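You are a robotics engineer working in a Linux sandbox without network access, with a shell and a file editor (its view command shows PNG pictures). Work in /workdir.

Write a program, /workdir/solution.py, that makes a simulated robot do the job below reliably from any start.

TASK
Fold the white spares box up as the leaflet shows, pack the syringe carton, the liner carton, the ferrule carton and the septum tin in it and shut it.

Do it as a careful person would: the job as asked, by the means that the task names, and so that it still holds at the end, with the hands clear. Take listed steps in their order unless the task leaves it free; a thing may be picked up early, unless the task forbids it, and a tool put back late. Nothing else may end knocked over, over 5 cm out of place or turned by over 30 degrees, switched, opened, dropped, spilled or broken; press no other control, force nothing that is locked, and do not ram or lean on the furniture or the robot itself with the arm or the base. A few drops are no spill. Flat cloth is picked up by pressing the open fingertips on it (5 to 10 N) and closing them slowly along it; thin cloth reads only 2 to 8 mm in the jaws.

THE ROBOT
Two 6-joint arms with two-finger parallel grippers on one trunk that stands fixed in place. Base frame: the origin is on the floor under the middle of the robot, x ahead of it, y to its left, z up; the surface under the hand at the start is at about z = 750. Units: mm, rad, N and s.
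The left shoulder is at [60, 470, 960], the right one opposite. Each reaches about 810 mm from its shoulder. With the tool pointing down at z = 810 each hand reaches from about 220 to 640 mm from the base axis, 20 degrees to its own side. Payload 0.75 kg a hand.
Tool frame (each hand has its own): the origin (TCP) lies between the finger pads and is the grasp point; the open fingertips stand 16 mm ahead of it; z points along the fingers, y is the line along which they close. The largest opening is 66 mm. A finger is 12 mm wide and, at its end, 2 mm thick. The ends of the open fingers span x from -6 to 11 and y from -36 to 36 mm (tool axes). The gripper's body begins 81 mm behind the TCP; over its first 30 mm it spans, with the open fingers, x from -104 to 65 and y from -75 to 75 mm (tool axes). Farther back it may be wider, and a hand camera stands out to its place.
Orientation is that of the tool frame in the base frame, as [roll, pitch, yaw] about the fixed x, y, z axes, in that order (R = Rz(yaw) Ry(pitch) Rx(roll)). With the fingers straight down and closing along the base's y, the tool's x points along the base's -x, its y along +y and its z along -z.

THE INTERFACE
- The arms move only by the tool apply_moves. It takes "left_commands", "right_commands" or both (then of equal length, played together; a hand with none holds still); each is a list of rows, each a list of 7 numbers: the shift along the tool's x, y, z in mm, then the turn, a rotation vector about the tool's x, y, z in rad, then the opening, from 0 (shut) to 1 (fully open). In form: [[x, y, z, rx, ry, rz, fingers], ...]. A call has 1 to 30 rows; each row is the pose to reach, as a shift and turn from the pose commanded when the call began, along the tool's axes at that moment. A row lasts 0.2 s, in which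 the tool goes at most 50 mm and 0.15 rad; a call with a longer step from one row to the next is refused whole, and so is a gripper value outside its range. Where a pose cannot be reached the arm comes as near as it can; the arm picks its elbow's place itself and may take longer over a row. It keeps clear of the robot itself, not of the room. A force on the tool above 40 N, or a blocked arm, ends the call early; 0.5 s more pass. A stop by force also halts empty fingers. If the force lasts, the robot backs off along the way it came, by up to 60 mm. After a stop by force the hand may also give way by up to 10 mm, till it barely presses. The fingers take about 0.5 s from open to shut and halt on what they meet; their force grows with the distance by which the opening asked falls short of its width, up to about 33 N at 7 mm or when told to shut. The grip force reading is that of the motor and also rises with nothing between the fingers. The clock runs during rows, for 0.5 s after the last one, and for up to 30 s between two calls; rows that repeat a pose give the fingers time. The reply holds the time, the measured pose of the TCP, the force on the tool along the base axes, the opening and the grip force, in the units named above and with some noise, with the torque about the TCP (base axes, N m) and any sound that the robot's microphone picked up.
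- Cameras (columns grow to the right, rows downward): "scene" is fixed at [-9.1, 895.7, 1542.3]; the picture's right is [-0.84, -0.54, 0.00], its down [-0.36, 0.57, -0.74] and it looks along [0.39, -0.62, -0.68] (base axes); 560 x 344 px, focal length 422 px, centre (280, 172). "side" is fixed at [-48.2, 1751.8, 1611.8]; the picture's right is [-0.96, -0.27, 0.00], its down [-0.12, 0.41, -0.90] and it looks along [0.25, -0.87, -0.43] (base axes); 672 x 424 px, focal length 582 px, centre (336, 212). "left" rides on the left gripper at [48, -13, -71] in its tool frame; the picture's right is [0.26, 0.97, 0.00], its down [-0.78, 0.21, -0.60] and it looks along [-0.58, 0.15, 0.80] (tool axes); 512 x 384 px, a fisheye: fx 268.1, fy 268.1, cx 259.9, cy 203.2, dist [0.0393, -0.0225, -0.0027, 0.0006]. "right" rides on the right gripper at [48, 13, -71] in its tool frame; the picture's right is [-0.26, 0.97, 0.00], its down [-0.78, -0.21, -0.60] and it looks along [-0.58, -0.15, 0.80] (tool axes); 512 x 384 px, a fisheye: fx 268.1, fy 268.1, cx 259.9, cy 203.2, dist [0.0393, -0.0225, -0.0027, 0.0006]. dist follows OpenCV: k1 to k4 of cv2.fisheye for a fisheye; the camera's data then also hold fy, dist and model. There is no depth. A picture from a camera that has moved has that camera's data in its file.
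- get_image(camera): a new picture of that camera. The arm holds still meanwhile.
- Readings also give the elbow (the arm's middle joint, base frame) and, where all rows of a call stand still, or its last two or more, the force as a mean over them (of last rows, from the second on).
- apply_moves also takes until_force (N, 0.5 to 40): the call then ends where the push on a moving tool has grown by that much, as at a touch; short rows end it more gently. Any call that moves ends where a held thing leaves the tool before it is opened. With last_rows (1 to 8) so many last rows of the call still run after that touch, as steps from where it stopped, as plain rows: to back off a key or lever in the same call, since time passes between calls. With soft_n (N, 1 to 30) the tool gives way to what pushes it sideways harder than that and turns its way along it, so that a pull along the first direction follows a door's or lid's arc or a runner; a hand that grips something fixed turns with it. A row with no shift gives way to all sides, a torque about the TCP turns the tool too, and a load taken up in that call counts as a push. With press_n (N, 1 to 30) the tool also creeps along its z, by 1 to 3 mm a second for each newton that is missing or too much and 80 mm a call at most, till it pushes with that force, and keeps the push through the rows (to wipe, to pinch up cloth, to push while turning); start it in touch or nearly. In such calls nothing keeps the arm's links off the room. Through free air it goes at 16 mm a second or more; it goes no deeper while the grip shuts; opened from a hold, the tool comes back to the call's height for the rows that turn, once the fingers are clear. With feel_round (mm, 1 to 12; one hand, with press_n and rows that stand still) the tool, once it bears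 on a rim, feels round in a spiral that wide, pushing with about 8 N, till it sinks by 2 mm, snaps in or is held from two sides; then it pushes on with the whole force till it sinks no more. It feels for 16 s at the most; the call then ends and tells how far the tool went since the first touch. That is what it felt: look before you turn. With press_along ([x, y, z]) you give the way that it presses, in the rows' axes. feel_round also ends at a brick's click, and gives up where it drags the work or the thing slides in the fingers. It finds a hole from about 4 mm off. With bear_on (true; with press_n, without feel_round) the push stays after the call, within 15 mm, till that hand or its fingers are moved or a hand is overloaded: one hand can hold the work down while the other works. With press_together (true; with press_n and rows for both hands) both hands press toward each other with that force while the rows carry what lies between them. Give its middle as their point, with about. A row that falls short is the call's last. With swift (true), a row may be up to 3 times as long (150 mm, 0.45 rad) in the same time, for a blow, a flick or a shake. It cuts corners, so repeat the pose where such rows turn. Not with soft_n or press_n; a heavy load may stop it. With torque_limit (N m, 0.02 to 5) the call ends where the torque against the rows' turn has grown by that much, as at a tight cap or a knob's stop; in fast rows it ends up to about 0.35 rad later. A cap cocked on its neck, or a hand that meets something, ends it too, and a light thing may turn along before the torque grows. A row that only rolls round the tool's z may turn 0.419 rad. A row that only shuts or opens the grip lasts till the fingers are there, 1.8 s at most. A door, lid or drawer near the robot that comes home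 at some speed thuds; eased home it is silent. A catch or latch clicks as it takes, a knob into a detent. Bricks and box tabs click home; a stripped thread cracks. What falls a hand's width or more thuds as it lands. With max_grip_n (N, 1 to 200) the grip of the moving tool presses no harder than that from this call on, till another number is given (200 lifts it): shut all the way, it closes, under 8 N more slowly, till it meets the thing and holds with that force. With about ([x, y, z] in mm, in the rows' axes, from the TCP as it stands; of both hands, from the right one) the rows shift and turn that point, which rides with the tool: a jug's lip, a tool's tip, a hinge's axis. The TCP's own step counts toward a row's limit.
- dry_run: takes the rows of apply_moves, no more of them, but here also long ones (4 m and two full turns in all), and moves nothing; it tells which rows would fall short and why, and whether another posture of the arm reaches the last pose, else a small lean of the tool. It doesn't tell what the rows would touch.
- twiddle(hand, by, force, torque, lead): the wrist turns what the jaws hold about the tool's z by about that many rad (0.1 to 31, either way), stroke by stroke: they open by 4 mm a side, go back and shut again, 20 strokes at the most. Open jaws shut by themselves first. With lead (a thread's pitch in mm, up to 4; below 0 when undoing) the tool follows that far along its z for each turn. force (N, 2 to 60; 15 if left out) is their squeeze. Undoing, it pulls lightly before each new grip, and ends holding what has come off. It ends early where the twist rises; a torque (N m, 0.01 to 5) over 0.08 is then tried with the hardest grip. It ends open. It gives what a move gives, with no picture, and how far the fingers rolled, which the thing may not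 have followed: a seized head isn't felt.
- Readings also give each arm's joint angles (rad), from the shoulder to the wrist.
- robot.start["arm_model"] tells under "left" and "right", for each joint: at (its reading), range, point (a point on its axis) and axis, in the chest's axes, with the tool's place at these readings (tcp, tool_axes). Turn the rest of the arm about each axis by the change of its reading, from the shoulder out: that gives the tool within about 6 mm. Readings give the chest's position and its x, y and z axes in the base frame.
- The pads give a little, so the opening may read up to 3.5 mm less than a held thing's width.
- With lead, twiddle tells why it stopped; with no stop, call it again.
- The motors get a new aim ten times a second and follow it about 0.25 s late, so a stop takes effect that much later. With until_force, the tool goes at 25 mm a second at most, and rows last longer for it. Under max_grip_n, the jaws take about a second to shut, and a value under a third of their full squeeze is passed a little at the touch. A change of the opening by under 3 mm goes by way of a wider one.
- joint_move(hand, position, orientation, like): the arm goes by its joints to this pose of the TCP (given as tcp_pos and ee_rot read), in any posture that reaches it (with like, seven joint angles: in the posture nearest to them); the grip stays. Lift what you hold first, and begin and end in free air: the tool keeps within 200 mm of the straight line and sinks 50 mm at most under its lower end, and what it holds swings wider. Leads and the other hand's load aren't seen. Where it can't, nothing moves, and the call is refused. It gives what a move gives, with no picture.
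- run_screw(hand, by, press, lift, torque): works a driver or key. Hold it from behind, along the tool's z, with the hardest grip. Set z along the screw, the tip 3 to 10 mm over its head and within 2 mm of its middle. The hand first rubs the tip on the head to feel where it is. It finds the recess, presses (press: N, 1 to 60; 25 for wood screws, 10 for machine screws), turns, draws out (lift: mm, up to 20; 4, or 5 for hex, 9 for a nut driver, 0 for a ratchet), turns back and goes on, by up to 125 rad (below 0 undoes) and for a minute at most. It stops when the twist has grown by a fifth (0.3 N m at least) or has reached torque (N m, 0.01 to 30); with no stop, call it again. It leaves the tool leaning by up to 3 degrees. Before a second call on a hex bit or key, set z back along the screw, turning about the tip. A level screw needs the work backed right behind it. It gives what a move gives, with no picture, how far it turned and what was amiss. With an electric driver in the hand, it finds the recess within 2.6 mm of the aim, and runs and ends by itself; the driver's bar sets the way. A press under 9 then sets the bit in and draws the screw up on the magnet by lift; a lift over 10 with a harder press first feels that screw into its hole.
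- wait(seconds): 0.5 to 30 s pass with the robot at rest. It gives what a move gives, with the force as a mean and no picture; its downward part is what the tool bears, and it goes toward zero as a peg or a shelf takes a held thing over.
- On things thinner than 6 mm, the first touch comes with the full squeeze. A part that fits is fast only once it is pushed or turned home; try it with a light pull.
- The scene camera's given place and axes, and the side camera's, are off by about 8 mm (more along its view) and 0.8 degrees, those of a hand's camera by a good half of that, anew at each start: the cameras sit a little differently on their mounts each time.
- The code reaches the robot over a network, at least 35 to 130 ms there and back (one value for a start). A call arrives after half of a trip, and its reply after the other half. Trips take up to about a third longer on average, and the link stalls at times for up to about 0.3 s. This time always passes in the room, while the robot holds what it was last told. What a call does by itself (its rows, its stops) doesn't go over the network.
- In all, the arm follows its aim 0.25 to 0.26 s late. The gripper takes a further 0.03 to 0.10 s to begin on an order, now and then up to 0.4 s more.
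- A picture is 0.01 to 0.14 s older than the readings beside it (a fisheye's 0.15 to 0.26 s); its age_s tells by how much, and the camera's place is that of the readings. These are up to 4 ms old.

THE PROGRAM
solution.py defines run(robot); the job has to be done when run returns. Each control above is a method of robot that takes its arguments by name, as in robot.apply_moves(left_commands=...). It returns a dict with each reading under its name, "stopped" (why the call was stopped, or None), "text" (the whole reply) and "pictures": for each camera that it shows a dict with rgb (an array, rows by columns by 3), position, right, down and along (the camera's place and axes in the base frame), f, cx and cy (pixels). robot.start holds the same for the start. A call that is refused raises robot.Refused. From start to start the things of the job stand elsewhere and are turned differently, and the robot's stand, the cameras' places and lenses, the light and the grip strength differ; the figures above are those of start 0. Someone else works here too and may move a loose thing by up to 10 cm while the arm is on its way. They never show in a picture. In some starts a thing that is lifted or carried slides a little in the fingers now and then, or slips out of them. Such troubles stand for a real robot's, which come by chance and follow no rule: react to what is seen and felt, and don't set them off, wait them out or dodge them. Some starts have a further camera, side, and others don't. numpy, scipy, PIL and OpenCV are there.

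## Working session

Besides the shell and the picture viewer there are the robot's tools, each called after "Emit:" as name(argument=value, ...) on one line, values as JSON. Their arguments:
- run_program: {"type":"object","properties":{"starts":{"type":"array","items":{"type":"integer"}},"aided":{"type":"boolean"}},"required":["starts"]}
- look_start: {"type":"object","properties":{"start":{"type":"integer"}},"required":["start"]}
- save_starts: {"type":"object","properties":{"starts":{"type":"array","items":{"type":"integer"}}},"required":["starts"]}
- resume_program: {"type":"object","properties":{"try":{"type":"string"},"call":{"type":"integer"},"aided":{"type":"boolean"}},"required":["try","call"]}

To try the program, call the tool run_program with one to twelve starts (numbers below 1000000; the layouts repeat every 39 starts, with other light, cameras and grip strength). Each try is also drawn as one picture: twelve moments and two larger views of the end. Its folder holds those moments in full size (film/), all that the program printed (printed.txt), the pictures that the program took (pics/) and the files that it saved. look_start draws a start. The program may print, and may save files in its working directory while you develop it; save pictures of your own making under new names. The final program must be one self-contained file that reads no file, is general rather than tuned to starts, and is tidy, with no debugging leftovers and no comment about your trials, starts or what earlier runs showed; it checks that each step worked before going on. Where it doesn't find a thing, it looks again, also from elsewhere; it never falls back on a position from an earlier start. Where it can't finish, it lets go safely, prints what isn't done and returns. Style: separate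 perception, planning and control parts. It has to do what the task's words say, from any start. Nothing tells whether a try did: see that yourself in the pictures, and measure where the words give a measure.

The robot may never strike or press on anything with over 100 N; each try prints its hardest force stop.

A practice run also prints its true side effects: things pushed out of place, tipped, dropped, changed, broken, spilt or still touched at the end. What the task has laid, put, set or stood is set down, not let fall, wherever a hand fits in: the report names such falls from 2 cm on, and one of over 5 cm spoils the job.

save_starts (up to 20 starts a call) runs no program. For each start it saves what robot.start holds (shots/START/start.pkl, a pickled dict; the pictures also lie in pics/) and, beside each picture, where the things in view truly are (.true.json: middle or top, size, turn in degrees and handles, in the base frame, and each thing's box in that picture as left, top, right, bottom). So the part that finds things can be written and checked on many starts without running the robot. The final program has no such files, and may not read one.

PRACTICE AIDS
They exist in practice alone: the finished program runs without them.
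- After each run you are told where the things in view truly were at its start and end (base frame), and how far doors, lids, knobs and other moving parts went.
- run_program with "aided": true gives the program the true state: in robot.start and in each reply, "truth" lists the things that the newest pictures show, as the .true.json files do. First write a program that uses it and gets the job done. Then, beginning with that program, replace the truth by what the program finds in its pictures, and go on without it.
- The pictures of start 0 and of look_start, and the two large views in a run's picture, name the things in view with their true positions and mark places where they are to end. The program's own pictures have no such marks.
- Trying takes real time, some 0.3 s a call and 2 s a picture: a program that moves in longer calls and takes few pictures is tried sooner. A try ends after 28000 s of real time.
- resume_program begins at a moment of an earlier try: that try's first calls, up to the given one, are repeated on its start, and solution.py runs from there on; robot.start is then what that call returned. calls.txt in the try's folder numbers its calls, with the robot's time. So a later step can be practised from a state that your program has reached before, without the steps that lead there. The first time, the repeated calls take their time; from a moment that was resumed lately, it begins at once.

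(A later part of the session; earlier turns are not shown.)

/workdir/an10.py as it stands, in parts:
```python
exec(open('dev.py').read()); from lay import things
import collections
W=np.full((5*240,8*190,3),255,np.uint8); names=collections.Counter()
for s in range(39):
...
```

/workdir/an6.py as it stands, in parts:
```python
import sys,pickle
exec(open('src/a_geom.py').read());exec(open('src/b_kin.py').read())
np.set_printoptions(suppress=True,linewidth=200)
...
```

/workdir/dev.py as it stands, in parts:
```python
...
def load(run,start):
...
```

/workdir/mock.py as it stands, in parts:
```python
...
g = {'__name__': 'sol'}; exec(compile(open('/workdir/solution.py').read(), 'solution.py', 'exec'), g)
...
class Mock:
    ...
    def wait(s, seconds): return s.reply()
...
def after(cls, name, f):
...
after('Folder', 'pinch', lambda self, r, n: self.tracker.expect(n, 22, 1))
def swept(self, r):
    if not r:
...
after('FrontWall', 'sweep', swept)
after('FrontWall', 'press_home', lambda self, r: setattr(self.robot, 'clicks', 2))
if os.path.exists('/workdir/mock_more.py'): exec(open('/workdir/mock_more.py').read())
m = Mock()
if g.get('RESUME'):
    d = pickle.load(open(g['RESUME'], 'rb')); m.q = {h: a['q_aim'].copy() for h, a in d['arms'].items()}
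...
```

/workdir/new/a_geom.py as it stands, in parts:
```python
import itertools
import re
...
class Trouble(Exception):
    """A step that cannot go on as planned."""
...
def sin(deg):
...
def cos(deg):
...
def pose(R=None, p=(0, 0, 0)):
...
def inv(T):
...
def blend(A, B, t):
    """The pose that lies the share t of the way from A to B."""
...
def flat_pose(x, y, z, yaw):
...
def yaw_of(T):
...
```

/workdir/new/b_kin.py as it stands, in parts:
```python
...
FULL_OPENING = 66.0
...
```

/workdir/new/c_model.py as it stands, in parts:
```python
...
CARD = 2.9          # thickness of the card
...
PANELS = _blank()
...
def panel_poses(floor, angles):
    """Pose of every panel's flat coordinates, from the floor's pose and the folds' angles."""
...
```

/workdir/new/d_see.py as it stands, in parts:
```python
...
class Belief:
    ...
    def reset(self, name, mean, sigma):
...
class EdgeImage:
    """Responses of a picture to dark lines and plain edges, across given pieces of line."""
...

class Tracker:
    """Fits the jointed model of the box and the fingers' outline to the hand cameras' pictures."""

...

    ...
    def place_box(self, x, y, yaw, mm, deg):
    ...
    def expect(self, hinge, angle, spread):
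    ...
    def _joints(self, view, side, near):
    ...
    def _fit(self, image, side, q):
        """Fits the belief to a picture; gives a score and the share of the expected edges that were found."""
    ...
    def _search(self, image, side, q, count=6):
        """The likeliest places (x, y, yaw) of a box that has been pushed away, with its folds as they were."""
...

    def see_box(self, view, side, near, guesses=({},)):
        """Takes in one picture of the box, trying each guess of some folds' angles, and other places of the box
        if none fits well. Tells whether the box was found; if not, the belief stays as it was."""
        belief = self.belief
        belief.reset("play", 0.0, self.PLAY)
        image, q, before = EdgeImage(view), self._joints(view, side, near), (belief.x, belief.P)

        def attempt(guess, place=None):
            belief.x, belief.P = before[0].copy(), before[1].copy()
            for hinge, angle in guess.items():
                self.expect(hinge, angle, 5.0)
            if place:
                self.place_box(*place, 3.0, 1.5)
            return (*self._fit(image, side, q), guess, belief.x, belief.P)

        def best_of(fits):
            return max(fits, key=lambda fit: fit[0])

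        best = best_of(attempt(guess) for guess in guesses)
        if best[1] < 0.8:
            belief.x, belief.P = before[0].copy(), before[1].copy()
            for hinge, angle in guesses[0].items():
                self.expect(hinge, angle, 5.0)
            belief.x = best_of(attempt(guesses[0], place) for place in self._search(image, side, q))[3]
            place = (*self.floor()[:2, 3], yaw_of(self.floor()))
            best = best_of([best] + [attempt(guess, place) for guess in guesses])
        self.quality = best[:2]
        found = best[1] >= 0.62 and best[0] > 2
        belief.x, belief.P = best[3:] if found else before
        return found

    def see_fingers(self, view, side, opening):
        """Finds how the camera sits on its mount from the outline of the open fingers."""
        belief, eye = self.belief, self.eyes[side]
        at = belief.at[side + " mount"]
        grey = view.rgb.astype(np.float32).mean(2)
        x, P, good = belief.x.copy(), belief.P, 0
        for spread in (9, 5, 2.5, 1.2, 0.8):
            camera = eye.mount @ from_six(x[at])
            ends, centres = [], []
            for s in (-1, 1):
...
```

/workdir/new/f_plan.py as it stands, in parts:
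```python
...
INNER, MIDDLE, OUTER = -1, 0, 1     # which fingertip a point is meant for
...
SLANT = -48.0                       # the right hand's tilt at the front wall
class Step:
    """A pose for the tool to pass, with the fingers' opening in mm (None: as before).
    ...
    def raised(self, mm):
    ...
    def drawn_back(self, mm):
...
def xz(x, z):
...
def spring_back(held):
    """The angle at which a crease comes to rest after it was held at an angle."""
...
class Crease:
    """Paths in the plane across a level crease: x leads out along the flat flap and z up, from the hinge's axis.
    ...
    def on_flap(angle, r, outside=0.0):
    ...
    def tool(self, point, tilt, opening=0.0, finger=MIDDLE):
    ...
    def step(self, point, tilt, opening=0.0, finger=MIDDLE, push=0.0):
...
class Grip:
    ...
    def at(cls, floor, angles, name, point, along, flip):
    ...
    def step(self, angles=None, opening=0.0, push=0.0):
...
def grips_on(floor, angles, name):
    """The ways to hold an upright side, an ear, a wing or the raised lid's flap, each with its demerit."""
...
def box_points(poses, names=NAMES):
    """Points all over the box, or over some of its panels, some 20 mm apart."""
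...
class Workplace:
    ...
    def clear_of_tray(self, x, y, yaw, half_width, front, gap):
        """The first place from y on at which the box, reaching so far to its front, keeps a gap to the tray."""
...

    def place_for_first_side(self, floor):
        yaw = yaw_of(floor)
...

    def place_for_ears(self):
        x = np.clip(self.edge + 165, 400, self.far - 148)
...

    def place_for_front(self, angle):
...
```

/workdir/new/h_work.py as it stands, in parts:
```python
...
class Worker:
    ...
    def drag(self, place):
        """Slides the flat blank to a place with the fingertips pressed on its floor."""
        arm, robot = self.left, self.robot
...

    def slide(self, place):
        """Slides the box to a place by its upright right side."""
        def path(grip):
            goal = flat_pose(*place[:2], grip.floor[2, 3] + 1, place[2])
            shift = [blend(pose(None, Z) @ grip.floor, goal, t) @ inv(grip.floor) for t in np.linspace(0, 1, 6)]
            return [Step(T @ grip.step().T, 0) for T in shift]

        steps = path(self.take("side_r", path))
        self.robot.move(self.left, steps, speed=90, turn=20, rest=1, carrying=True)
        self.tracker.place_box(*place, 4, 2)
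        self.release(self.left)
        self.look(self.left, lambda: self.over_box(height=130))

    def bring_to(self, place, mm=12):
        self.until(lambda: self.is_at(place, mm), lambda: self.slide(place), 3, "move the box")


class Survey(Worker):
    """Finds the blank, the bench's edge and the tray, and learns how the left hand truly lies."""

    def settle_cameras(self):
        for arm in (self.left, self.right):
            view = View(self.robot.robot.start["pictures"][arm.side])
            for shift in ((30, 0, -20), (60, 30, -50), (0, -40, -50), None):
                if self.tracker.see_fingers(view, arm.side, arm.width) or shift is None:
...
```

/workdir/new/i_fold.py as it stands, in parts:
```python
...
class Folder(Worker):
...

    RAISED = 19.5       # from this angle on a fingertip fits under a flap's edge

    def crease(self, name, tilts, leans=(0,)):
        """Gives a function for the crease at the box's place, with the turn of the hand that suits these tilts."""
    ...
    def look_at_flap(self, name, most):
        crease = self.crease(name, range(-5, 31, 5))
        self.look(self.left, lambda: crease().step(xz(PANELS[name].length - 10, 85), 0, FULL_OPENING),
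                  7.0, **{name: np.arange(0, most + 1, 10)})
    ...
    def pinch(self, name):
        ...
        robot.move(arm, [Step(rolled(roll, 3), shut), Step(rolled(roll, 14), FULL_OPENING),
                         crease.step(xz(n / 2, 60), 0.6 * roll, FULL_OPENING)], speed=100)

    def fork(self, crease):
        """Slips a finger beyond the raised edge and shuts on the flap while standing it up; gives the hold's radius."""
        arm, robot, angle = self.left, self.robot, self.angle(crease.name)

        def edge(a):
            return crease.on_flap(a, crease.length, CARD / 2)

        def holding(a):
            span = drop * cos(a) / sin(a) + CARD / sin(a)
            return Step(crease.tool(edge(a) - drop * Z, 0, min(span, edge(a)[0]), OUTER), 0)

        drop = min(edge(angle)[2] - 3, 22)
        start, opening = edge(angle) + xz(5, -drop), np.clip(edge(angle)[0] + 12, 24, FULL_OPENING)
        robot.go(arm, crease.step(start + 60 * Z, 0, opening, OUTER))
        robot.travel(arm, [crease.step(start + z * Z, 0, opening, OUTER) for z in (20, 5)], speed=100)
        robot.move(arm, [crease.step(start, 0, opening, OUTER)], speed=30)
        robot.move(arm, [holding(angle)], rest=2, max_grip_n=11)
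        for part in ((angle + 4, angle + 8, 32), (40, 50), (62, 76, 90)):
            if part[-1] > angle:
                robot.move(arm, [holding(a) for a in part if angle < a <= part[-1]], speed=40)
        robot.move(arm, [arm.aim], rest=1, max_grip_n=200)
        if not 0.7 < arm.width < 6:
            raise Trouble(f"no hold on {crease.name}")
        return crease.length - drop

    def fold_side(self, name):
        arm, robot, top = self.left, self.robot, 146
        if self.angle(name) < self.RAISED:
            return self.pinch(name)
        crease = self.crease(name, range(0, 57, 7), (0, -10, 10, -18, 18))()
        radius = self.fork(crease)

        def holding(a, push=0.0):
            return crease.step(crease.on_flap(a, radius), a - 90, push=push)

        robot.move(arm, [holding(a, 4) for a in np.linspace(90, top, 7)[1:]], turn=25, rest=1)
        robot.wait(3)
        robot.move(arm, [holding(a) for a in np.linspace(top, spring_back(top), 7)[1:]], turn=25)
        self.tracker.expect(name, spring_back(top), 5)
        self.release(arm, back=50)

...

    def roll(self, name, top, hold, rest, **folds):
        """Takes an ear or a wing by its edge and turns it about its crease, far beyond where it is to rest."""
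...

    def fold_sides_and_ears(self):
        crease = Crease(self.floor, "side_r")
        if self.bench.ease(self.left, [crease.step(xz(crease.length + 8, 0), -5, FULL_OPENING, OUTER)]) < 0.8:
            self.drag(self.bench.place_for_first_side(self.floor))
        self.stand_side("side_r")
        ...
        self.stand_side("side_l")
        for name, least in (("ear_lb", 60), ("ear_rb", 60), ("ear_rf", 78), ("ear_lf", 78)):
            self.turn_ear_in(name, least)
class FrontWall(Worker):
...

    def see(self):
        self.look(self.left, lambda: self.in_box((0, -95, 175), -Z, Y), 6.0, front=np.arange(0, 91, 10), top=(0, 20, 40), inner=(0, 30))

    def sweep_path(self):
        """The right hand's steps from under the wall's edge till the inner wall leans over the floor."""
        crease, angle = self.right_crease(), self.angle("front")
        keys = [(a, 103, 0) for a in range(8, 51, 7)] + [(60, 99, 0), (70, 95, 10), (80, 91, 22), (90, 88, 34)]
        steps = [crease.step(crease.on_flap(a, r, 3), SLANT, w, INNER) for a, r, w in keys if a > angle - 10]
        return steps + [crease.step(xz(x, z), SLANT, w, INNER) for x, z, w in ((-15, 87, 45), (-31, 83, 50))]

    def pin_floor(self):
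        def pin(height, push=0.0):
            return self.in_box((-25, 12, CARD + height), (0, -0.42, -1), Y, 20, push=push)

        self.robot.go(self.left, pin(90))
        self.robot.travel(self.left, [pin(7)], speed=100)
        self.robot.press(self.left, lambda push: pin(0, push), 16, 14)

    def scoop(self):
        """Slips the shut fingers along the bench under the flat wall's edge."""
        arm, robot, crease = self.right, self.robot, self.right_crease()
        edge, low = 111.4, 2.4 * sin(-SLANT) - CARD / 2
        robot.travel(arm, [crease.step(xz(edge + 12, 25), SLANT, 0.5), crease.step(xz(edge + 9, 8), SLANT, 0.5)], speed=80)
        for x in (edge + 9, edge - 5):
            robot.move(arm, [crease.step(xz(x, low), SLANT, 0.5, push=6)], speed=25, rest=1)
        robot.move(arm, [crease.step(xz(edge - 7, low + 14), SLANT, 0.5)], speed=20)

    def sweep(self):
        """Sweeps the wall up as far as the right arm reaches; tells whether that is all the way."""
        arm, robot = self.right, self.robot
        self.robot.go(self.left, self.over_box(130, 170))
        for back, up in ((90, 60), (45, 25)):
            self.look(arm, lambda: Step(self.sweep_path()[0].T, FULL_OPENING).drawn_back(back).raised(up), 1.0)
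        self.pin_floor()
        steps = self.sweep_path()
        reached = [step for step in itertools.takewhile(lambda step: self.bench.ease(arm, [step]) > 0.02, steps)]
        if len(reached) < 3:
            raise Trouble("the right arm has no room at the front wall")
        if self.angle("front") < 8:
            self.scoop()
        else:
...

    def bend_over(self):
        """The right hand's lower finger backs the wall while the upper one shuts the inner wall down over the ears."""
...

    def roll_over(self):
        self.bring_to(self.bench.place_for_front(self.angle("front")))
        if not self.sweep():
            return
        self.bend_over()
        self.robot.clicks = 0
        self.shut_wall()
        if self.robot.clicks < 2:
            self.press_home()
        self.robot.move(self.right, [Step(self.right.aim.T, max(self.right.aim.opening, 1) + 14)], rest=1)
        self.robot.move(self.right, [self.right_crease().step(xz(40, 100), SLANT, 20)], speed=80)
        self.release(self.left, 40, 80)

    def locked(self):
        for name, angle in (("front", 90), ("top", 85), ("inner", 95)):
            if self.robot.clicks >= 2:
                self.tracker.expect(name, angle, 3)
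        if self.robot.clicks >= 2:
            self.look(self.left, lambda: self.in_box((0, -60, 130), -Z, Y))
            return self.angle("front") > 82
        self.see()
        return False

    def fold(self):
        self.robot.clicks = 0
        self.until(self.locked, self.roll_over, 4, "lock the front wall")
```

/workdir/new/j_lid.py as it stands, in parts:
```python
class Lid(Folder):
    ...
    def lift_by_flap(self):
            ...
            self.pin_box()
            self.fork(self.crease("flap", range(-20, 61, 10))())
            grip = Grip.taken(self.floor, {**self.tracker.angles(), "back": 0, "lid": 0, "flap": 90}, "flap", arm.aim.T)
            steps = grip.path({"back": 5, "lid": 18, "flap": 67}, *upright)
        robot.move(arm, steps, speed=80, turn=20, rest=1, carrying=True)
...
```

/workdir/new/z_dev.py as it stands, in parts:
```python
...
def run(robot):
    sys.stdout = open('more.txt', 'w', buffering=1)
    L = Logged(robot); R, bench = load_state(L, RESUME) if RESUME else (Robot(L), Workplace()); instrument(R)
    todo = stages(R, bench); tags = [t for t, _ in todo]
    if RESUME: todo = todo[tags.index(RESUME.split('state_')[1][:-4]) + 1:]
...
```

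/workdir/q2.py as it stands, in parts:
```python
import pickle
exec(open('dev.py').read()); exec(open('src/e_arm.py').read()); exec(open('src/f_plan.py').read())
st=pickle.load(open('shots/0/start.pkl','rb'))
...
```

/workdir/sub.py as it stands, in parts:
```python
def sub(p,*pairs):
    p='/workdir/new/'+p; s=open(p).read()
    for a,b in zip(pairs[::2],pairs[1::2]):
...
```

View /workdir/v/a.png

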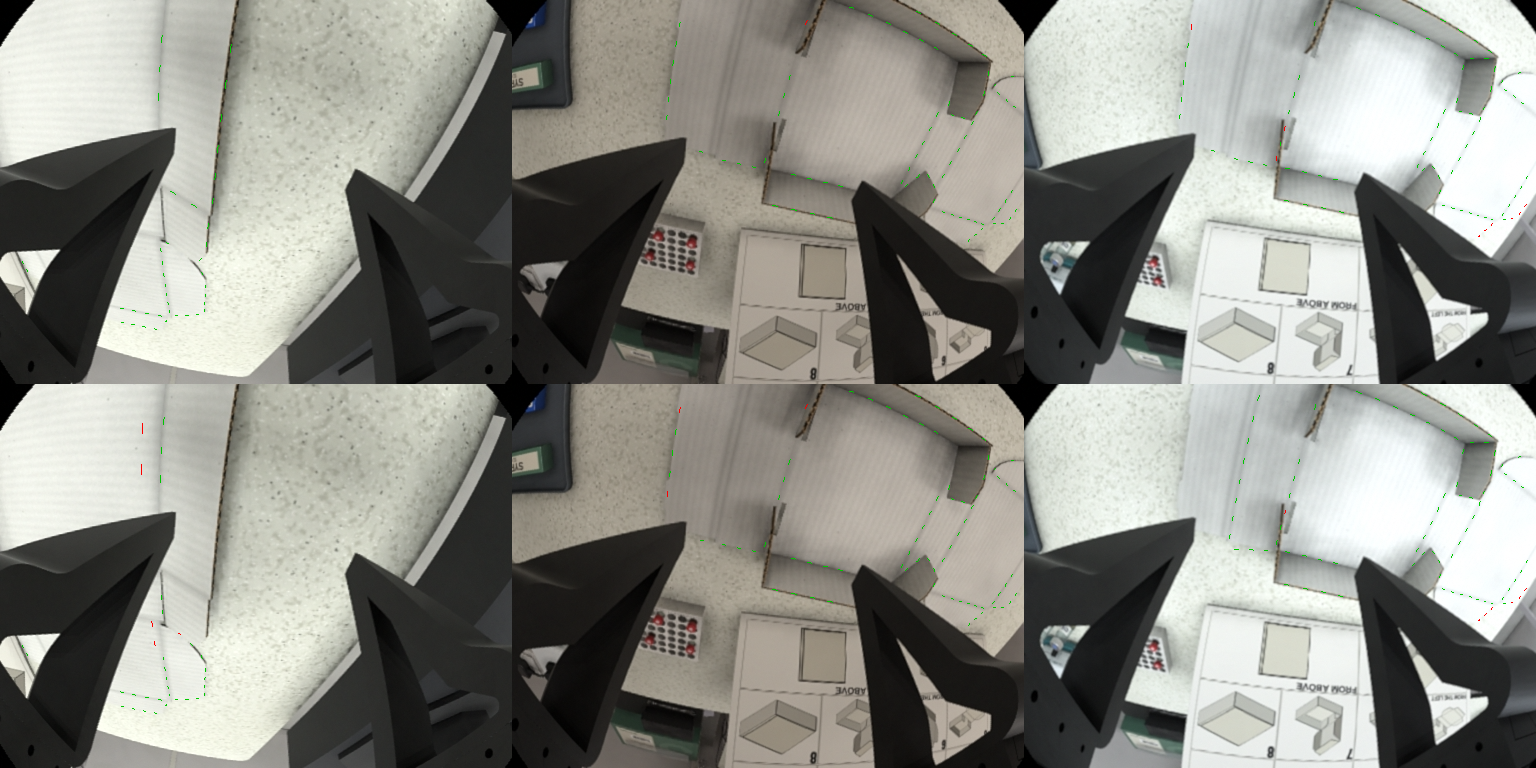

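```bash
cd /workdir; cat > /tmp/ed.py <<'E'
import sys,re; sys.path.insert(0,'/workdir')
from sub import sub
def between(f,a,b,new):
    p='/workdir/new/'+f; s=open(p).read(); i=s.index(a); j=s.index(b,i) if b else len(s); open(p,'w').write(s[:i]+new+s[j:])
between('d_see.py','    def see_box(','    def see_fingers','''    def see_box(self, view, side, near, guesses=({},)):
        """Takes in one picture of the box, trying each guess of some folds' angles; those far from the expected ones
        need better proof. If none fits well, it tries other errors of the wrist and other places of the box.
        Tells whether the box was found; if not, the belief stays as it was."""
        belief, expected = self.belief, self.angles()
        belief.reset("play", 0.0, self.PLAY)
        image, q, before = EdgeImage(view), self._joints(view, side, near), (belief.x, belief.P)
        wrist = belief.at[side + " joints"][3:6]

        def surprise(guess):
            return min(sum(abs(angle - expected[hinge]) for hinge, angle in guess.items()) / 16, 4.0)

        def assume(guess):
            belief.x, belief.P = before[0].copy(), before[1].copy()
            for hinge, angle in guess.items():
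                self.expect(hinge, angle, 5.0)

        def attempt(guess, place=None, wrist_error=0.0):
            assume(guess)
            belief.x[wrist] += wrist_error
            if place:
                self.place_box(*place, 3.0, 1.5)
            score, share = self._fit(image, side, q)
            return Fit(score - surprise(guess), share, belief.x, belief.P)

        def best_of(fits):
            return max(fits, key=lambda fit: fit.score)

        def place_of(fit):
            return (*self.floor(fit.x)[:2, 3], yaw_of(self.floor(fit.x)))

        likeliest, unsure_of_wrist = min(guesses, key=surprise), np.diag(belief.P)[wrist].min() > 0.03**2
        best = best_of(attempt(guess) for guess in guesses)
        if best.share < 0.8 and unsure_of_wrist:
            best = best_of([best] + [attempt(likeliest, None, e) for e in itertools.product((-0.05, 0, 0.05), repeat=3)])
        if best.share < 0.78:
            assume(likeliest)
            moved = best_of(attempt(likeliest, place) for place in self._search(image, side, q))
            moved = best_of(attempt(guess, place_of(moved)) for guess in guesses)
            best = moved if moved.score > best.score + 1.5 else best
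        self.quality = best[:2]
        found = best.share >= 0.62 and best.score > 1
        belief.x, belief.P = (best.x, best.P) if found else before
        return found

''')
sub('d_see.py','class Tracker:','Fit = collections.namedtuple("Fit", "score share x P")\n\n\nclass Tracker:')
sub('a_geom.py','import itertools','import collections\nimport itertools')
between('i_fold.py','    def fork(','    def roll(','''    def fork(self, crease):
        """Slips a finger under the raised edge and shuts on the flap while standing it up, till it lies
        along the fingers. Gives the hold's radius."""
        arm, robot, angle, tilt = self.left, self.robot, self.angle(crease.name), self.FORK_TILT
        down, outward = xz(sin(tilt), -cos(tilt)), xz(cos(tilt), sin(tilt))

        def tip(a):
            return crease.on_flap(a, crease.length, CARD / 2) + drop * down

        def span(a):
            return (drop * cos(a - tilt) + CARD) / sin(a - tilt)

        def holding(a, squeeze):
            return Step(crease.tool(tip(a), tilt, span(a), OUTER), max(span(a) - squeeze, 0.0))

        drop = min((crease.on_flap(angle, crease.length, CARD / 2)[2] - 2.5) / cos(tilt), 22)
        opening = span(angle) + 22
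        beside = crease.step(tip(angle) + 7 * outward + 1.8 * Z, tilt, opening, OUTER)
        robot.go(arm, beside.drawn_back(60))
        robot.travel(arm, [beside.drawn_back(mm) for mm in (20, 5)], speed=100)
        robot.move(arm, [beside, holding(angle, -4), holding(angle, 1)], speed=25, rest=1)
        robot.move(arm, [holding(a, 3 + 4 * t) for t, a in zip(np.linspace(0, 1, 12), np.linspace(angle, 90 + tilt, 12))],
                   speed=30, rest=2, late=True)
        if not 0.7 < arm.width < 6:
            raise Trouble(f"no hold on {crease.name}")
        return crease.length - drop

    def fold_side(self, name, place):
        arm, robot, top = self.left, self.robot, 146
        self.bring_to(place, 30)
        if self.angle(name) < self.RAISED:
            return self.pinch(name)
        crease = self.crease(name, range(self.FORK_TILT, 57, 7), (0, -10, 10, -18, 18))()
        radius = self.fork(crease)

        def holding(a, push=0.0):
            return crease.step(crease.on_flap(a, radius), a - 90, push=push)

        robot.move(arm, [holding(a, 4) for a in np.linspace(90, top, 7)], turn=25, rest=1)
        robot.wait(5)
        robot.move(arm, [holding(a) for a in np.linspace(top, spring_back(top), 7)[1:]], turn=25)
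        self.tracker.expect(name, spring_back(top), 5)
        self.release(arm, back=50)

    def stand_side(self, name, place):
        self.bring_to(place, 15)
        self.until(lambda: self.look_at_flap(name, 90) > 75, lambda: self.fold_side(name, place), 12, "fold a side up")

''')
between('i_fold.py','    def fold_sides_and_ears(','        for name, least','''    def fold_sides_and_ears(self):
        self.stand_side("side_r", self.bench.place_for_right_side(self.floor))
        self.stand_side("side_l", self.bench.place_for_left_side())
''')
sub('i_fold.py',"""fits under a flap's edge
""","""fits under a flap's edge
    FORK_TILT = -14     # leaning away from the crease keeps the fingers from wedging on a low flap
""",
'''                         crease.step(xz(n / 2, 60), 0.6 * roll, FULL_OPENING)], speed=100)
''','''                         crease.step(xz(n / 2, 60), 0.6 * roll, FULL_OPENING)], speed=100)
        self.tracker.expect(name, 18, 8)
''',
'''        self.look(self.left, lambda: crease().step(xz(PANELS[name].length - 10, 85), 0, FULL_OPENING),''',
'''        self.look(self.left, lambda: crease().step(xz(PANELS[name].length - 20, 95), 0, FULL_OPENING),''')
sub('j_lid.py','"lid": 0, "flap": 90}','"lid": 0, "flap": 90 + self.FORK_TILT}','range(-20, 61, 10)','range(-20, 51, 10)',
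'''            steps = grip.path({"back": 5, "lid": 18, "flap": 67}, *upright)''','''            steps = grip.path({"flap": 88}, {"back": 5, "lid": 18, "flap": 67}, *upright)''')
between('f_plan.py','    def place_for_first_side','    def place_for_ears','''    def place_for_right_side(self, floor):
        yaw = np.clip(yaw_of(floor), -12, 12)
        reach = box_points(panel_poses(flat_pose(0, 0, 0, yaw), {}))[:, 0].max()
        return self.clear_of_tray(min(self.edge + 170, 420, self.far - reach - 5), 290, yaw, 130, 192, 10)

    def place_for_left_side(self):
        return self.clear_of_tray(np.clip(self.edge + 175, 425, 440), 305, 0.0, 130, 192, 10)

''')
between('h_work.py','    def slide(','class Survey','''    def slide(self, place):
        """Slides the box to a place by an upright side; where the hand can hold none, it drags it."""
        def path(grip):
            goal = flat_pose(*place[:2], grip.floor[2, 3] + 1, place[2])
            shift = [blend(pose(None, Z) @ grip.floor, goal, t) @ inv(grip.floor) for t in np.linspace(0, 1, 6)]
            return [Step(T @ grip.step().T, 0) for T in shift]

        def ease(name):
            return max(self.bench.ease(self.left, path(grip)) for grip, _ in grips_on(self.floor, self.tracker.angles(), name))

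        side = next((name for name in ("side_r", "side_l") if self.angle(name) > 60 and ease(name) > 0.1), None)
        if side is None:
            self.drag(place)
        else:
            self.robot.move(self.left, path(self.take(side, path)), speed=90, turn=20, rest=1, carrying=True)
            self.tracker.place_box(*place, 4, 2)
            self.release(self.left)
        self.look(self.left, lambda: self.over_box(height=130))

    def bring_to(self, place, mm=12):
        self.until(lambda: self.is_at(place, mm), lambda: self.slide(place), 3, "move the box")


''')
sub('h_work.py','"""Slides the flat blank to a place','"""Slides the box to a place')
between('i_fold.py','    def see(self):','    def bend_over','''    def see(self):
        """Looks at a wall that is not locked; the creases of its top spring back only once they have been bent."""
        bent = {"top": (0, 25, 50), "inner": (0, 45)} if self.bent else {}
        self.look(self.left, lambda: self.in_box((0, -95, 175), -Z, Y), 6.0, front=np.arange(0, 71, 10), **bent)

    def reachable(self, steps):
        return list(itertools.takewhile(lambda step: self.bench.ease(self.right, [step]) > 0.02, steps))

    def make_ready(self, first_step):
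        """The right hand looks at the wall on its way to its first step; the left one pins the floor."""
        def pin(height, push=0.0):
            return self.in_box((-25, 12, CARD + height), (0, -0.42, -1), Y, 20, push=push)

        self.bring_to(self.bench.place_for_front(self.angle("front")))
        self.robot.go(self.left, self.over_box(130, 170))
        for back, up in ((90, 60), (45, 25)):
            self.look(self.right, lambda: Step(first_step().T, FULL_OPENING).drawn_back(back).raised(up), 1.0)
        self.robot.go(self.left, pin(90))
        self.robot.travel(self.left, [pin(7)], speed=100)
        self.robot.press(self.left, lambda push: pin(0, push), 16, 14)

    def crease_and_leave(self, steps, angle):
        """Holds the wall where some steps have brought it, so that it stays raised."""
        self.robot.wait(3)
        self.robot.move(self.right, steps[::-1][:len(steps) // 2 + 1], speed=90)
        self.robot.move(self.right, [self.right.aim.drawn_back(50).raised(-10), self.right.aim.drawn_back(70).raised(30)])
        self.robot.move(self.left, [self.left.aim.raised(90)])
        self.tracker.expect("front", spring_back(angle), 8)

    def scoop(self):
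        """The lower finger of the open right hand slips along the bench under the wall's edge and lifts it."""
        arm, robot = self.right, self.robot
        edge, low, angles = 109.8, 2.4 * sin(-SLANT) - CARD / 2, range(14, 70, 6)

        def lower_finger(point, push=0.0):
            return Crease(self.floor, "front", -1, along=-15).step(point, SLANT, 56, OUTER, push)

        self.make_ready(lambda: lower_finger(xz(edge, 10)))
        robot.travel(arm, [lower_finger(xz(edge + 12, 25)), lower_finger(xz(edge + 9, 8))], speed=80)
        for x in (edge + 9, edge - 7):
            robot.move(arm, [lower_finger(xz(x, low), 6)], speed=25, rest=1)
        robot.move(arm, [lower_finger(xz(edge - 10, low + 14))], speed=20)
        steps = self.reachable(lower_finger(Crease.on_flap(a, 97, 2)) for a in angles)
        if not steps:
            raise Trouble("the right arm has no room at the front wall")
        robot.move(arm, steps, speed=70)
        self.crease_and_leave(steps, angles[len(steps) - 1])

    def sweep_path(self):
        """The right hand's steps, each with the wall's angle, from under the raised wall till the inner wall
        leans over the floor."""
        crease, start = self.right_crease(), self.angle("front") - 14
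        if self.angle("top") + self.angle("inner") > 35:
            return [(a, crease.step(crease.on_flap(a, 42, 2.5), SLANT, 62, OUTER)) for a in np.linspace(max(start, 25), 90, 7)]
        keys = [(a, 103, 0) for a in range(8, 51, 7)] + [(60, 99, 0), (70, 95, 10), (80, 91, 22), (90, 88, 34)]
        path = [(a, crease.step(crease.on_flap(a, r, 3), SLANT, w, INNER)) for a, r, w in keys if a > start]
        return path + [(90, crease.step(xz(x, z), SLANT, w, INNER)) for x, z, w in ((-15, 87, 45), (-31, 83, 50))]

    def sweep(self):
        """Sweeps the wall up as far as the right arm reaches; tells whether that is all the way."""
        self.make_ready(lambda: self.sweep_path()[0][1])
        angles, steps = zip(*self.sweep_path())
        reached = self.reachable(steps)
        if len(reached) < 3:
            raise Trouble("the right arm has no room at the front wall")
        self.robot.travel(self.right, [steps[0].drawn_back(25)], speed=80)
        if len(reached) < len(steps):
            reached = reached[:angles.index(90) + 1]
        self.robot.move(self.right, reached, speed=70)
        if len(reached) < len(steps):
            self.crease_and_leave(reached, angles[len(reached) - 1])
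        return len(reached) == len(steps)

''')
between('i_fold.py','    def roll_over(',None,'''    def roll_over(self):
        if self.angle("front") < 13:
            return self.scoop()
        if not self.sweep():
            return
        self.bent = True
        self.bend_over()
        self.robot.clicks = 0
        self.shut_wall()
        if self.robot.clicks < 2:
            self.press_home()
        self.robot.move(self.right, [Step(self.right.aim.T, max(self.right.aim.opening, 1) + 14)], rest=1)
        self.robot.move(self.right, [self.right_crease().step(xz(40, 100), SLANT, 20)], speed=80)
        self.release(self.left, 40, 80)

    def locked(self):
        """Whether the rolled wall stays shut with the hands off it."""
        if self.angle("top") > 70:
            for name, angle in (("front", 90), ("top", 83), ("inner", 97)):
                self.tracker.expect(name, angle, 3)
            self.look(self.left, lambda: self.in_box((0, -50, 150), -Z, Y), 6.0, front=(90, 75, 55), top=(83, 55), inner=(97, 55))
            return self.angle("front") > 82 and self.angle("top") + self.angle("inner") > 165
        self.see()
        return False

    def fold(self):
        self.bent = False
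        self.until(self.locked, self.roll_over, 8, "lock the front wall", act_first=True)
''')
sub('z_dev.py',"L = Logged(robot); R, bench","global RESUME, LAST\n    if isinstance(RESUME, dict): RESUME = None if 'arm_model' in robot.start else RESUME[START]\n    if isinstance(LAST, tuple): LAST = LAST[bool(RESUME)]\n    L = Logged(robot); R, bench")
sub('z_dev.py',"    sys.stdout = open('more.txt', 'w', buffering=1)\n    global RESUME, LAST\n","    global RESUME, LAST\n    sys.stdout = open('more.txt', 'w', buffering=1)\n")
E
python3 /tmp/ed.py; python3 - <<'E'
s=open('/workdir/mock.py').read(); i=s.index('def swept'); j=s.index("after('FrontWall', 'press_home'")
s=s[:i]+"after('FrontWall', 'crease_and_leave', lambda self, r, st, a: print('MOCK front to', a, end='; ', file=sys.stderr))\n"+s[j:]
s=s.replace("if g.get('RESUME'):","if isinstance(g.get('RESUME'), str):")
open('/workdir/mock.py','w').write(s)
E
./mk "LAST='front'" && for s in 0 3 21 6 17 36 19 2 14; do python3 mock.py $s; grep -c "drag" /tmp/mock_start$s/more.txt; done 2>&1 | cut -c1-200; python3 -c "
import pickle
for k in ('resume',): print([l for l in open('/workdir/runs/077_start0/calls.txt')][:2]); print(pickle.load(open('/workdir/runs/077_start0/log.pkl','rb'))[0][2].keys())"
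```

```text
ok
mock 0 edge 225 395 s 207 calls
MOCK front to 68; 5
mock 3 edge 225 394 s 207 calls
MOCK front to 68; 5
mock 21 edge 275 377 s 200 calls
MOCK front to 68; 5
MOCK big joint step left [ 0.04 -0.    0.05 -0.66 -0.01  0.68] [ 0.54  0.3   2.31 -1.29  0.19  0.37]
mock 6 edge 175 383 s 201 calls
MOCK front to 56; 5
MOCK big joint step left [ 0.02  0.01  0.06 -0.61  0.04  0.62] [ 0.4   0.41  2.21 -1.91  0.25  0.67]
mock 17 edge 275 553 s 295 calls
      8 Trying again to lock the front wall: the right arm cannot reach [349. 203. 783.]
      1 TROUBLE could not lock the front wall
5
mock 36 edge 275 421 s 224 calls
MOCK front to 38; MOCK front to 90; 5
MOCK big joint step left [ 0.03  0.    0.05 -0.67  0.01  0.68] [ 0.49  0.39  2.19 -1.54  0.21  0.56]
mock 19 edge 225 398 s 207 calls
MOCK front to 68; 5
MOCK big joint step left [ 0.01  0.    0.07 -0.8   0.02  0.81] [ 0.52  0.45  2.13 -1.88  0.19  0.57]
MOCK big joint step left [-0.01  0.   -0.05  0.6   0.02 -0.61] [ 0.5   0.44  2.05 -0.94  0.19 -0.39]
mock 2 edge 275 380 s 200 calls
MOCK front to 68; 5
MOCK big joint step left [ 0.02 -0.01  0.07 -0.6  -0.04  0.62] [ 0.57  0.48  2.17 -1.33  0.21  0.1 ]
MOCK big joint step left [-0.03 -0.02 -0.11  0.7   0.14 -0.73] [ 0.54  0.37  2.04 -0.44  0.35 -0.81]
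MOCK big joint step left [ 0.02  0.    0.06 -0.61  0.    0.63] [ 0.63  0.33  2.29 -1.59  0.24  0.41]
mock 14 edge 175 394 s 207 calls
MOCK front to 68; 5
['1 1.1 s joint_move\n', '2 2.1 s apply_moves\n']
dict_keys(['stopped', 'text', 'clock', 'left_tcp_pos', 'left_ee_rot', 'left_wrist_force', 'left_wrist_torque', 'left_grip_width', 'left_gripper_force', 'left_joint angles', 'left_elbow', 'right_tcp_pos', 'right_ee_rot', 'right_wrist_force', 'right_wrist_torque', 'right_grip_width', 'right_gripper_force', 'right_joint angles', 'right_elbow', "left joints allow a turn about the tool's z of", 'chest position', 'chest axes', 'stops so far', 'truth', 'pictures', 'arm_model'])
```

```bash
cd /workdir; wc -l new/*.py; cat new/z_dev.py; cat new/y_job.py; cat mk; cat tr
```

```text
   146 new/a_geom.py
    79 new/b_kin.py
    91 new/c_model.py
   491 new/d_see.py
   134 new/e_bench.py
   360 new/f_plan.py
   210 new/g_arm.py
   199 new/h_work.py
   291 new/i_fold.py
   141 new/j_lid.py
   149 new/k_pack.py
    11 new/y_job.py
    86 new/z_dev.py
  2388 total


import pickle, time, sys, os, traceback
np.set_printoptions(suppress=True, linewidth=200)
SHORT = {'left side': 'side_l', 'right side': 'side_r', 'front wall': 'front', 'wall top': 'top', 'inner wall': 'inner', 'back wall': 'back', 'lid': 'lid', 'lid flap': 'flap',
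         'left lid wing': 'wing_l', 'right lid wing': 'wing_r', 'left front ear': 'ear_lf', 'left back ear': 'ear_lb', 'right front ear': 'ear_rf', 'right back ear': 'ear_rb'}
LONG = {v: k for k, v in SHORT.items()}
ABBR = dict(side_l='sl', side_r='sr', front='f', top='t', inner='i', back='b', lid='l', flap='fl', wing_l='wl', wing_r='wr', ear_lf='lf', ear_lb='lb', ear_rf='rf', ear_rb='rb')
START = int(os.getcwd().split('start')[-1].split('_')[0]) if 'start' in os.getcwd() else 0
V = START // 39
class Logged:
    def __init__(s, robot):
        s._r = robot; s.start = robot.start; s.Refused = robot.Refused; s.log = [('start', {}, robot.start)]; s.truth = {}; s.n = 0; s.clock = 0; s.cpu = 0; s.shown = {}
        s.take(robot.start)
    def take(s, r):
        s.clock = r.get('clock', s.clock)
        for t in r.get('truth') or []:
            s.truth[t['name'].replace('white spares box', 'box').replace('box ', '')] = (s.n, t)
    def __getattr__(s, k):
        f = getattr(s._r, k)
        def g(**a):
            r = f(**a); s.n += 1; s.log.append((k, a, r if k == 'get_image' else {**r, 'pictures': None})); s.take(r); return r
        return g
def where(depth=2):
    names = []
    for f in traceback.extract_stack()[:-depth][::-1]:
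        if f.name not in ('_took', '_play', 'move_both', 'move', 'travel', '<lambda>', 'took', 'open', 'press', 'see_box', 'seen') and len(names) < 2: names.append(f.name)
    return '<'.join(names)
def tstr(L):
    b = L.truth.get('box'); out = ''
    if b: out = f"{b[1]['centre'][0]:.0f},{b[1]['centre'][1]:.0f},{b[1]['centre'][2] - 751:.0f},y{b[1]['yaw']:.0f}" + ('' if b[0] == L.n else '?')
    for k, h in SHORT.items():
        if k in L.truth:
            a = round(L.truth[k][1]['now'])
            if a != L.shown.get(h, 0): out += f" {ABBR[h]}={a}"; L.shown[h] = a
    return out
def instrument(R):
    L, tr = R.robot, R.tracker; took, see = R._took, tr.see_box; last = {}
    def _took(reply):
        took(reply); B = inv(tr.floor()); s = ''
        for arm in R.arms.values():
            p = apply(B @ arm.pose, (2.6, 0, TIP)); key = (*p.round(0), round(arm.width))
            if key != last.get(arm.side) or arm.aim.push: s += f"{arm.side[0].upper()}({p[0]:.0f},{p[1]:.1f},{p[2]:.1f} w{arm.width:.1f} g{arm.squeeze:.0f} F{arm.force[2]:.0f}) "
            last[arm.side] = key
        print(L.n, f"{L.clock:.0f}s", where(), s + '|', tstr(L), *[l for l in reply['text'].split('\n') if l.startswith('heard')], ('STOP ' + reply['stopped'][:90]) if reply['stopped'] else '')
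    def seen(view, side, near, guesses=({},)):
        pickle.dump(dict(x=tr.belief.x, P=tr.belief.P, side=side, near=near, guesses=guesses, n=L.n), open(f'see_{L.n}.pkl', 'wb'))
        t = time.process_time(); ok = see(view, side, near, guesses); B = tr.floor(); s = ''
        b = L.truth.get('box')
        if b: s = f"d({B[0, 3] - b[1]['centre'][0]:.0f},{B[1, 3] - b[1]['centre'][1]:.0f},y{yaw_of(B) - b[1]['yaw']:.0f})"
        for h, a in tr.angles().items():
            t0 = L.truth.get(LONG[h]); true = t0[1]['now'] if t0 else None
            if h in guesses[0] or (true is not None and abs(a - true) > 4): s += f" {ABBR[h]}{a:.0f}" + (f"/{true:.0f}" + ('' if t0[0] == L.n else '?') + ('!!' if abs(a - true) > 4 else '') if t0 else '')
        print(L.n, 'SEE', where(), side[0], 'ok' if ok else 'FAIL', f"{tr.quality[0]:.0f} {tr.quality[1]:.2f} {time.process_time() - t:.1f}s at {B[0, 3]:.0f},{B[1, 3]:.0f},y{yaw_of(B):.0f}", s); return ok
    R._took, tr.see_box = _took, seen
def save_state(R, bench, tag):
    d = dict(x=R.tracker.belief.x, P=R.tracker.belief.P, start={k: v for k, v in R.robot.start.items() if k != 'pictures'}, truth=R.robot.truth, n=R.robot.n, clicks=R.clicks,
             edge=bench.edge, tray=bench.tray and (bench.tray.middle, bench.tray.yaw, bench.tray.size),
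             arms={s: dict(command=a.command, aim=(a.aim.T, a.aim.opening, a.aim.push), q_aim=a.q_aim, way=a.way, learnt=a.learnt) for s, a in R.arms.items()})
    pickle.dump(d, open(f'state_{tag}.pkl', 'wb')); print('STATE', tag, 'call', R.robot.n, f"{R.robot.clock:.0f}s cpu {time.process_time():.0f} real {time.time() - T0:.0f}")
def load_state(L, path):
    d = pickle.load(open(path, 'rb')); now = L.start; L.start = {**d['start'], **now}; R = Robot(L); bench = Workplace()
    R.tracker.belief.x, R.tracker.belief.P = d['x'], d['P']; L.truth = {**d['truth'], **L.truth}; L.n = d['n']; R.clicks = d['clicks']
    bench.edge, bench.tray = d['edge'], d['tray'] and Patch(*d['tray'])
    for s, a in R.arms.items():
        a.__dict__.update(d['arms'][s]); a.aim = Step(*a.aim)
    return R, bench
RESUME, LAST, T0 = None, None, time.time()
def run(robot):
    global RESUME, LAST
    sys.stdout = open('more.txt', 'w', buffering=1)
    if isinstance(RESUME, dict): RESUME = None if 'arm_model' in robot.start else RESUME[START]
    if isinstance(LAST, tuple): LAST = LAST[bool(RESUME)]
    L = Logged(robot); R, bench = load_state(L, RESUME) if RESUME else (Robot(L), Workplace()); instrument(R)
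    todo = stages(R, bench); tags = [t for t, _ in todo]
    if RESUME: todo = todo[tags.index(RESUME.split('state_')[1][:-4]) + 1:]
    try:
        for tag, stage in todo:
            stage(); save_state(R, bench, tag)
            if tag == 'tray':
                t = L.truth.get('grey picking tray'); print('BENCH edge', round(bench.edge), 'tray', bench.tray.middle, bench.tray.yaw, t and (t[1]['centre'], t[1]['yaw'] % 180))
            if tag == LAST: break
        print('DONE')
    except Trouble as e: print('TROUBLE', e)
    except Exception: print('CRASH', traceback.format_exc())
    finally: pickle.dump(L.log, open('log.pkl', 'wb'))


# =====================================================================================
# The job
# =====================================================================================

def stages(robot, bench):
    survey, folder, front, lid, packer = (part(robot, bench) for part in (Survey, Folder, FrontWall, Lid, Packer))
    return [("cameras", survey.settle_cameras), ("blank", survey.find_blank), ("edge", survey.find_edge), ("tray", survey.find_tray),
            ("ears", folder.fold_sides_and_ears), ("front", front.fold), ("back", lid.raise_back), ("wings", lid.fold_wings_and_flap),
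            ("pack", packer.pack), ("shut", lid.shut)]
#!/bin/bash
# mk [python lines to append]
cd /workdir; cat new/[a-y]_*.py new/z_dev.py > solution.py; for l in "$@"; do if [ -f "$l" ]; then cat "$l"; else echo "$l"; fi; done >> solution.py; python3 -m py_compile solution.py && echo ok
#!/bin/bash
# tr RUN START FROM TO
awk -v a=$3 -v b=$4 '($1+0>=a && $1+0<=b) {p=1} ($1+0>b) {p=0} p' /workdir/runs/$1_start$2/more.txt | sed -E "${KEEPR:-s/R\([^)]*w6[56][^)]*\) //}; s/<[a-z_]*//" | cut -c1-${W:-140}
```

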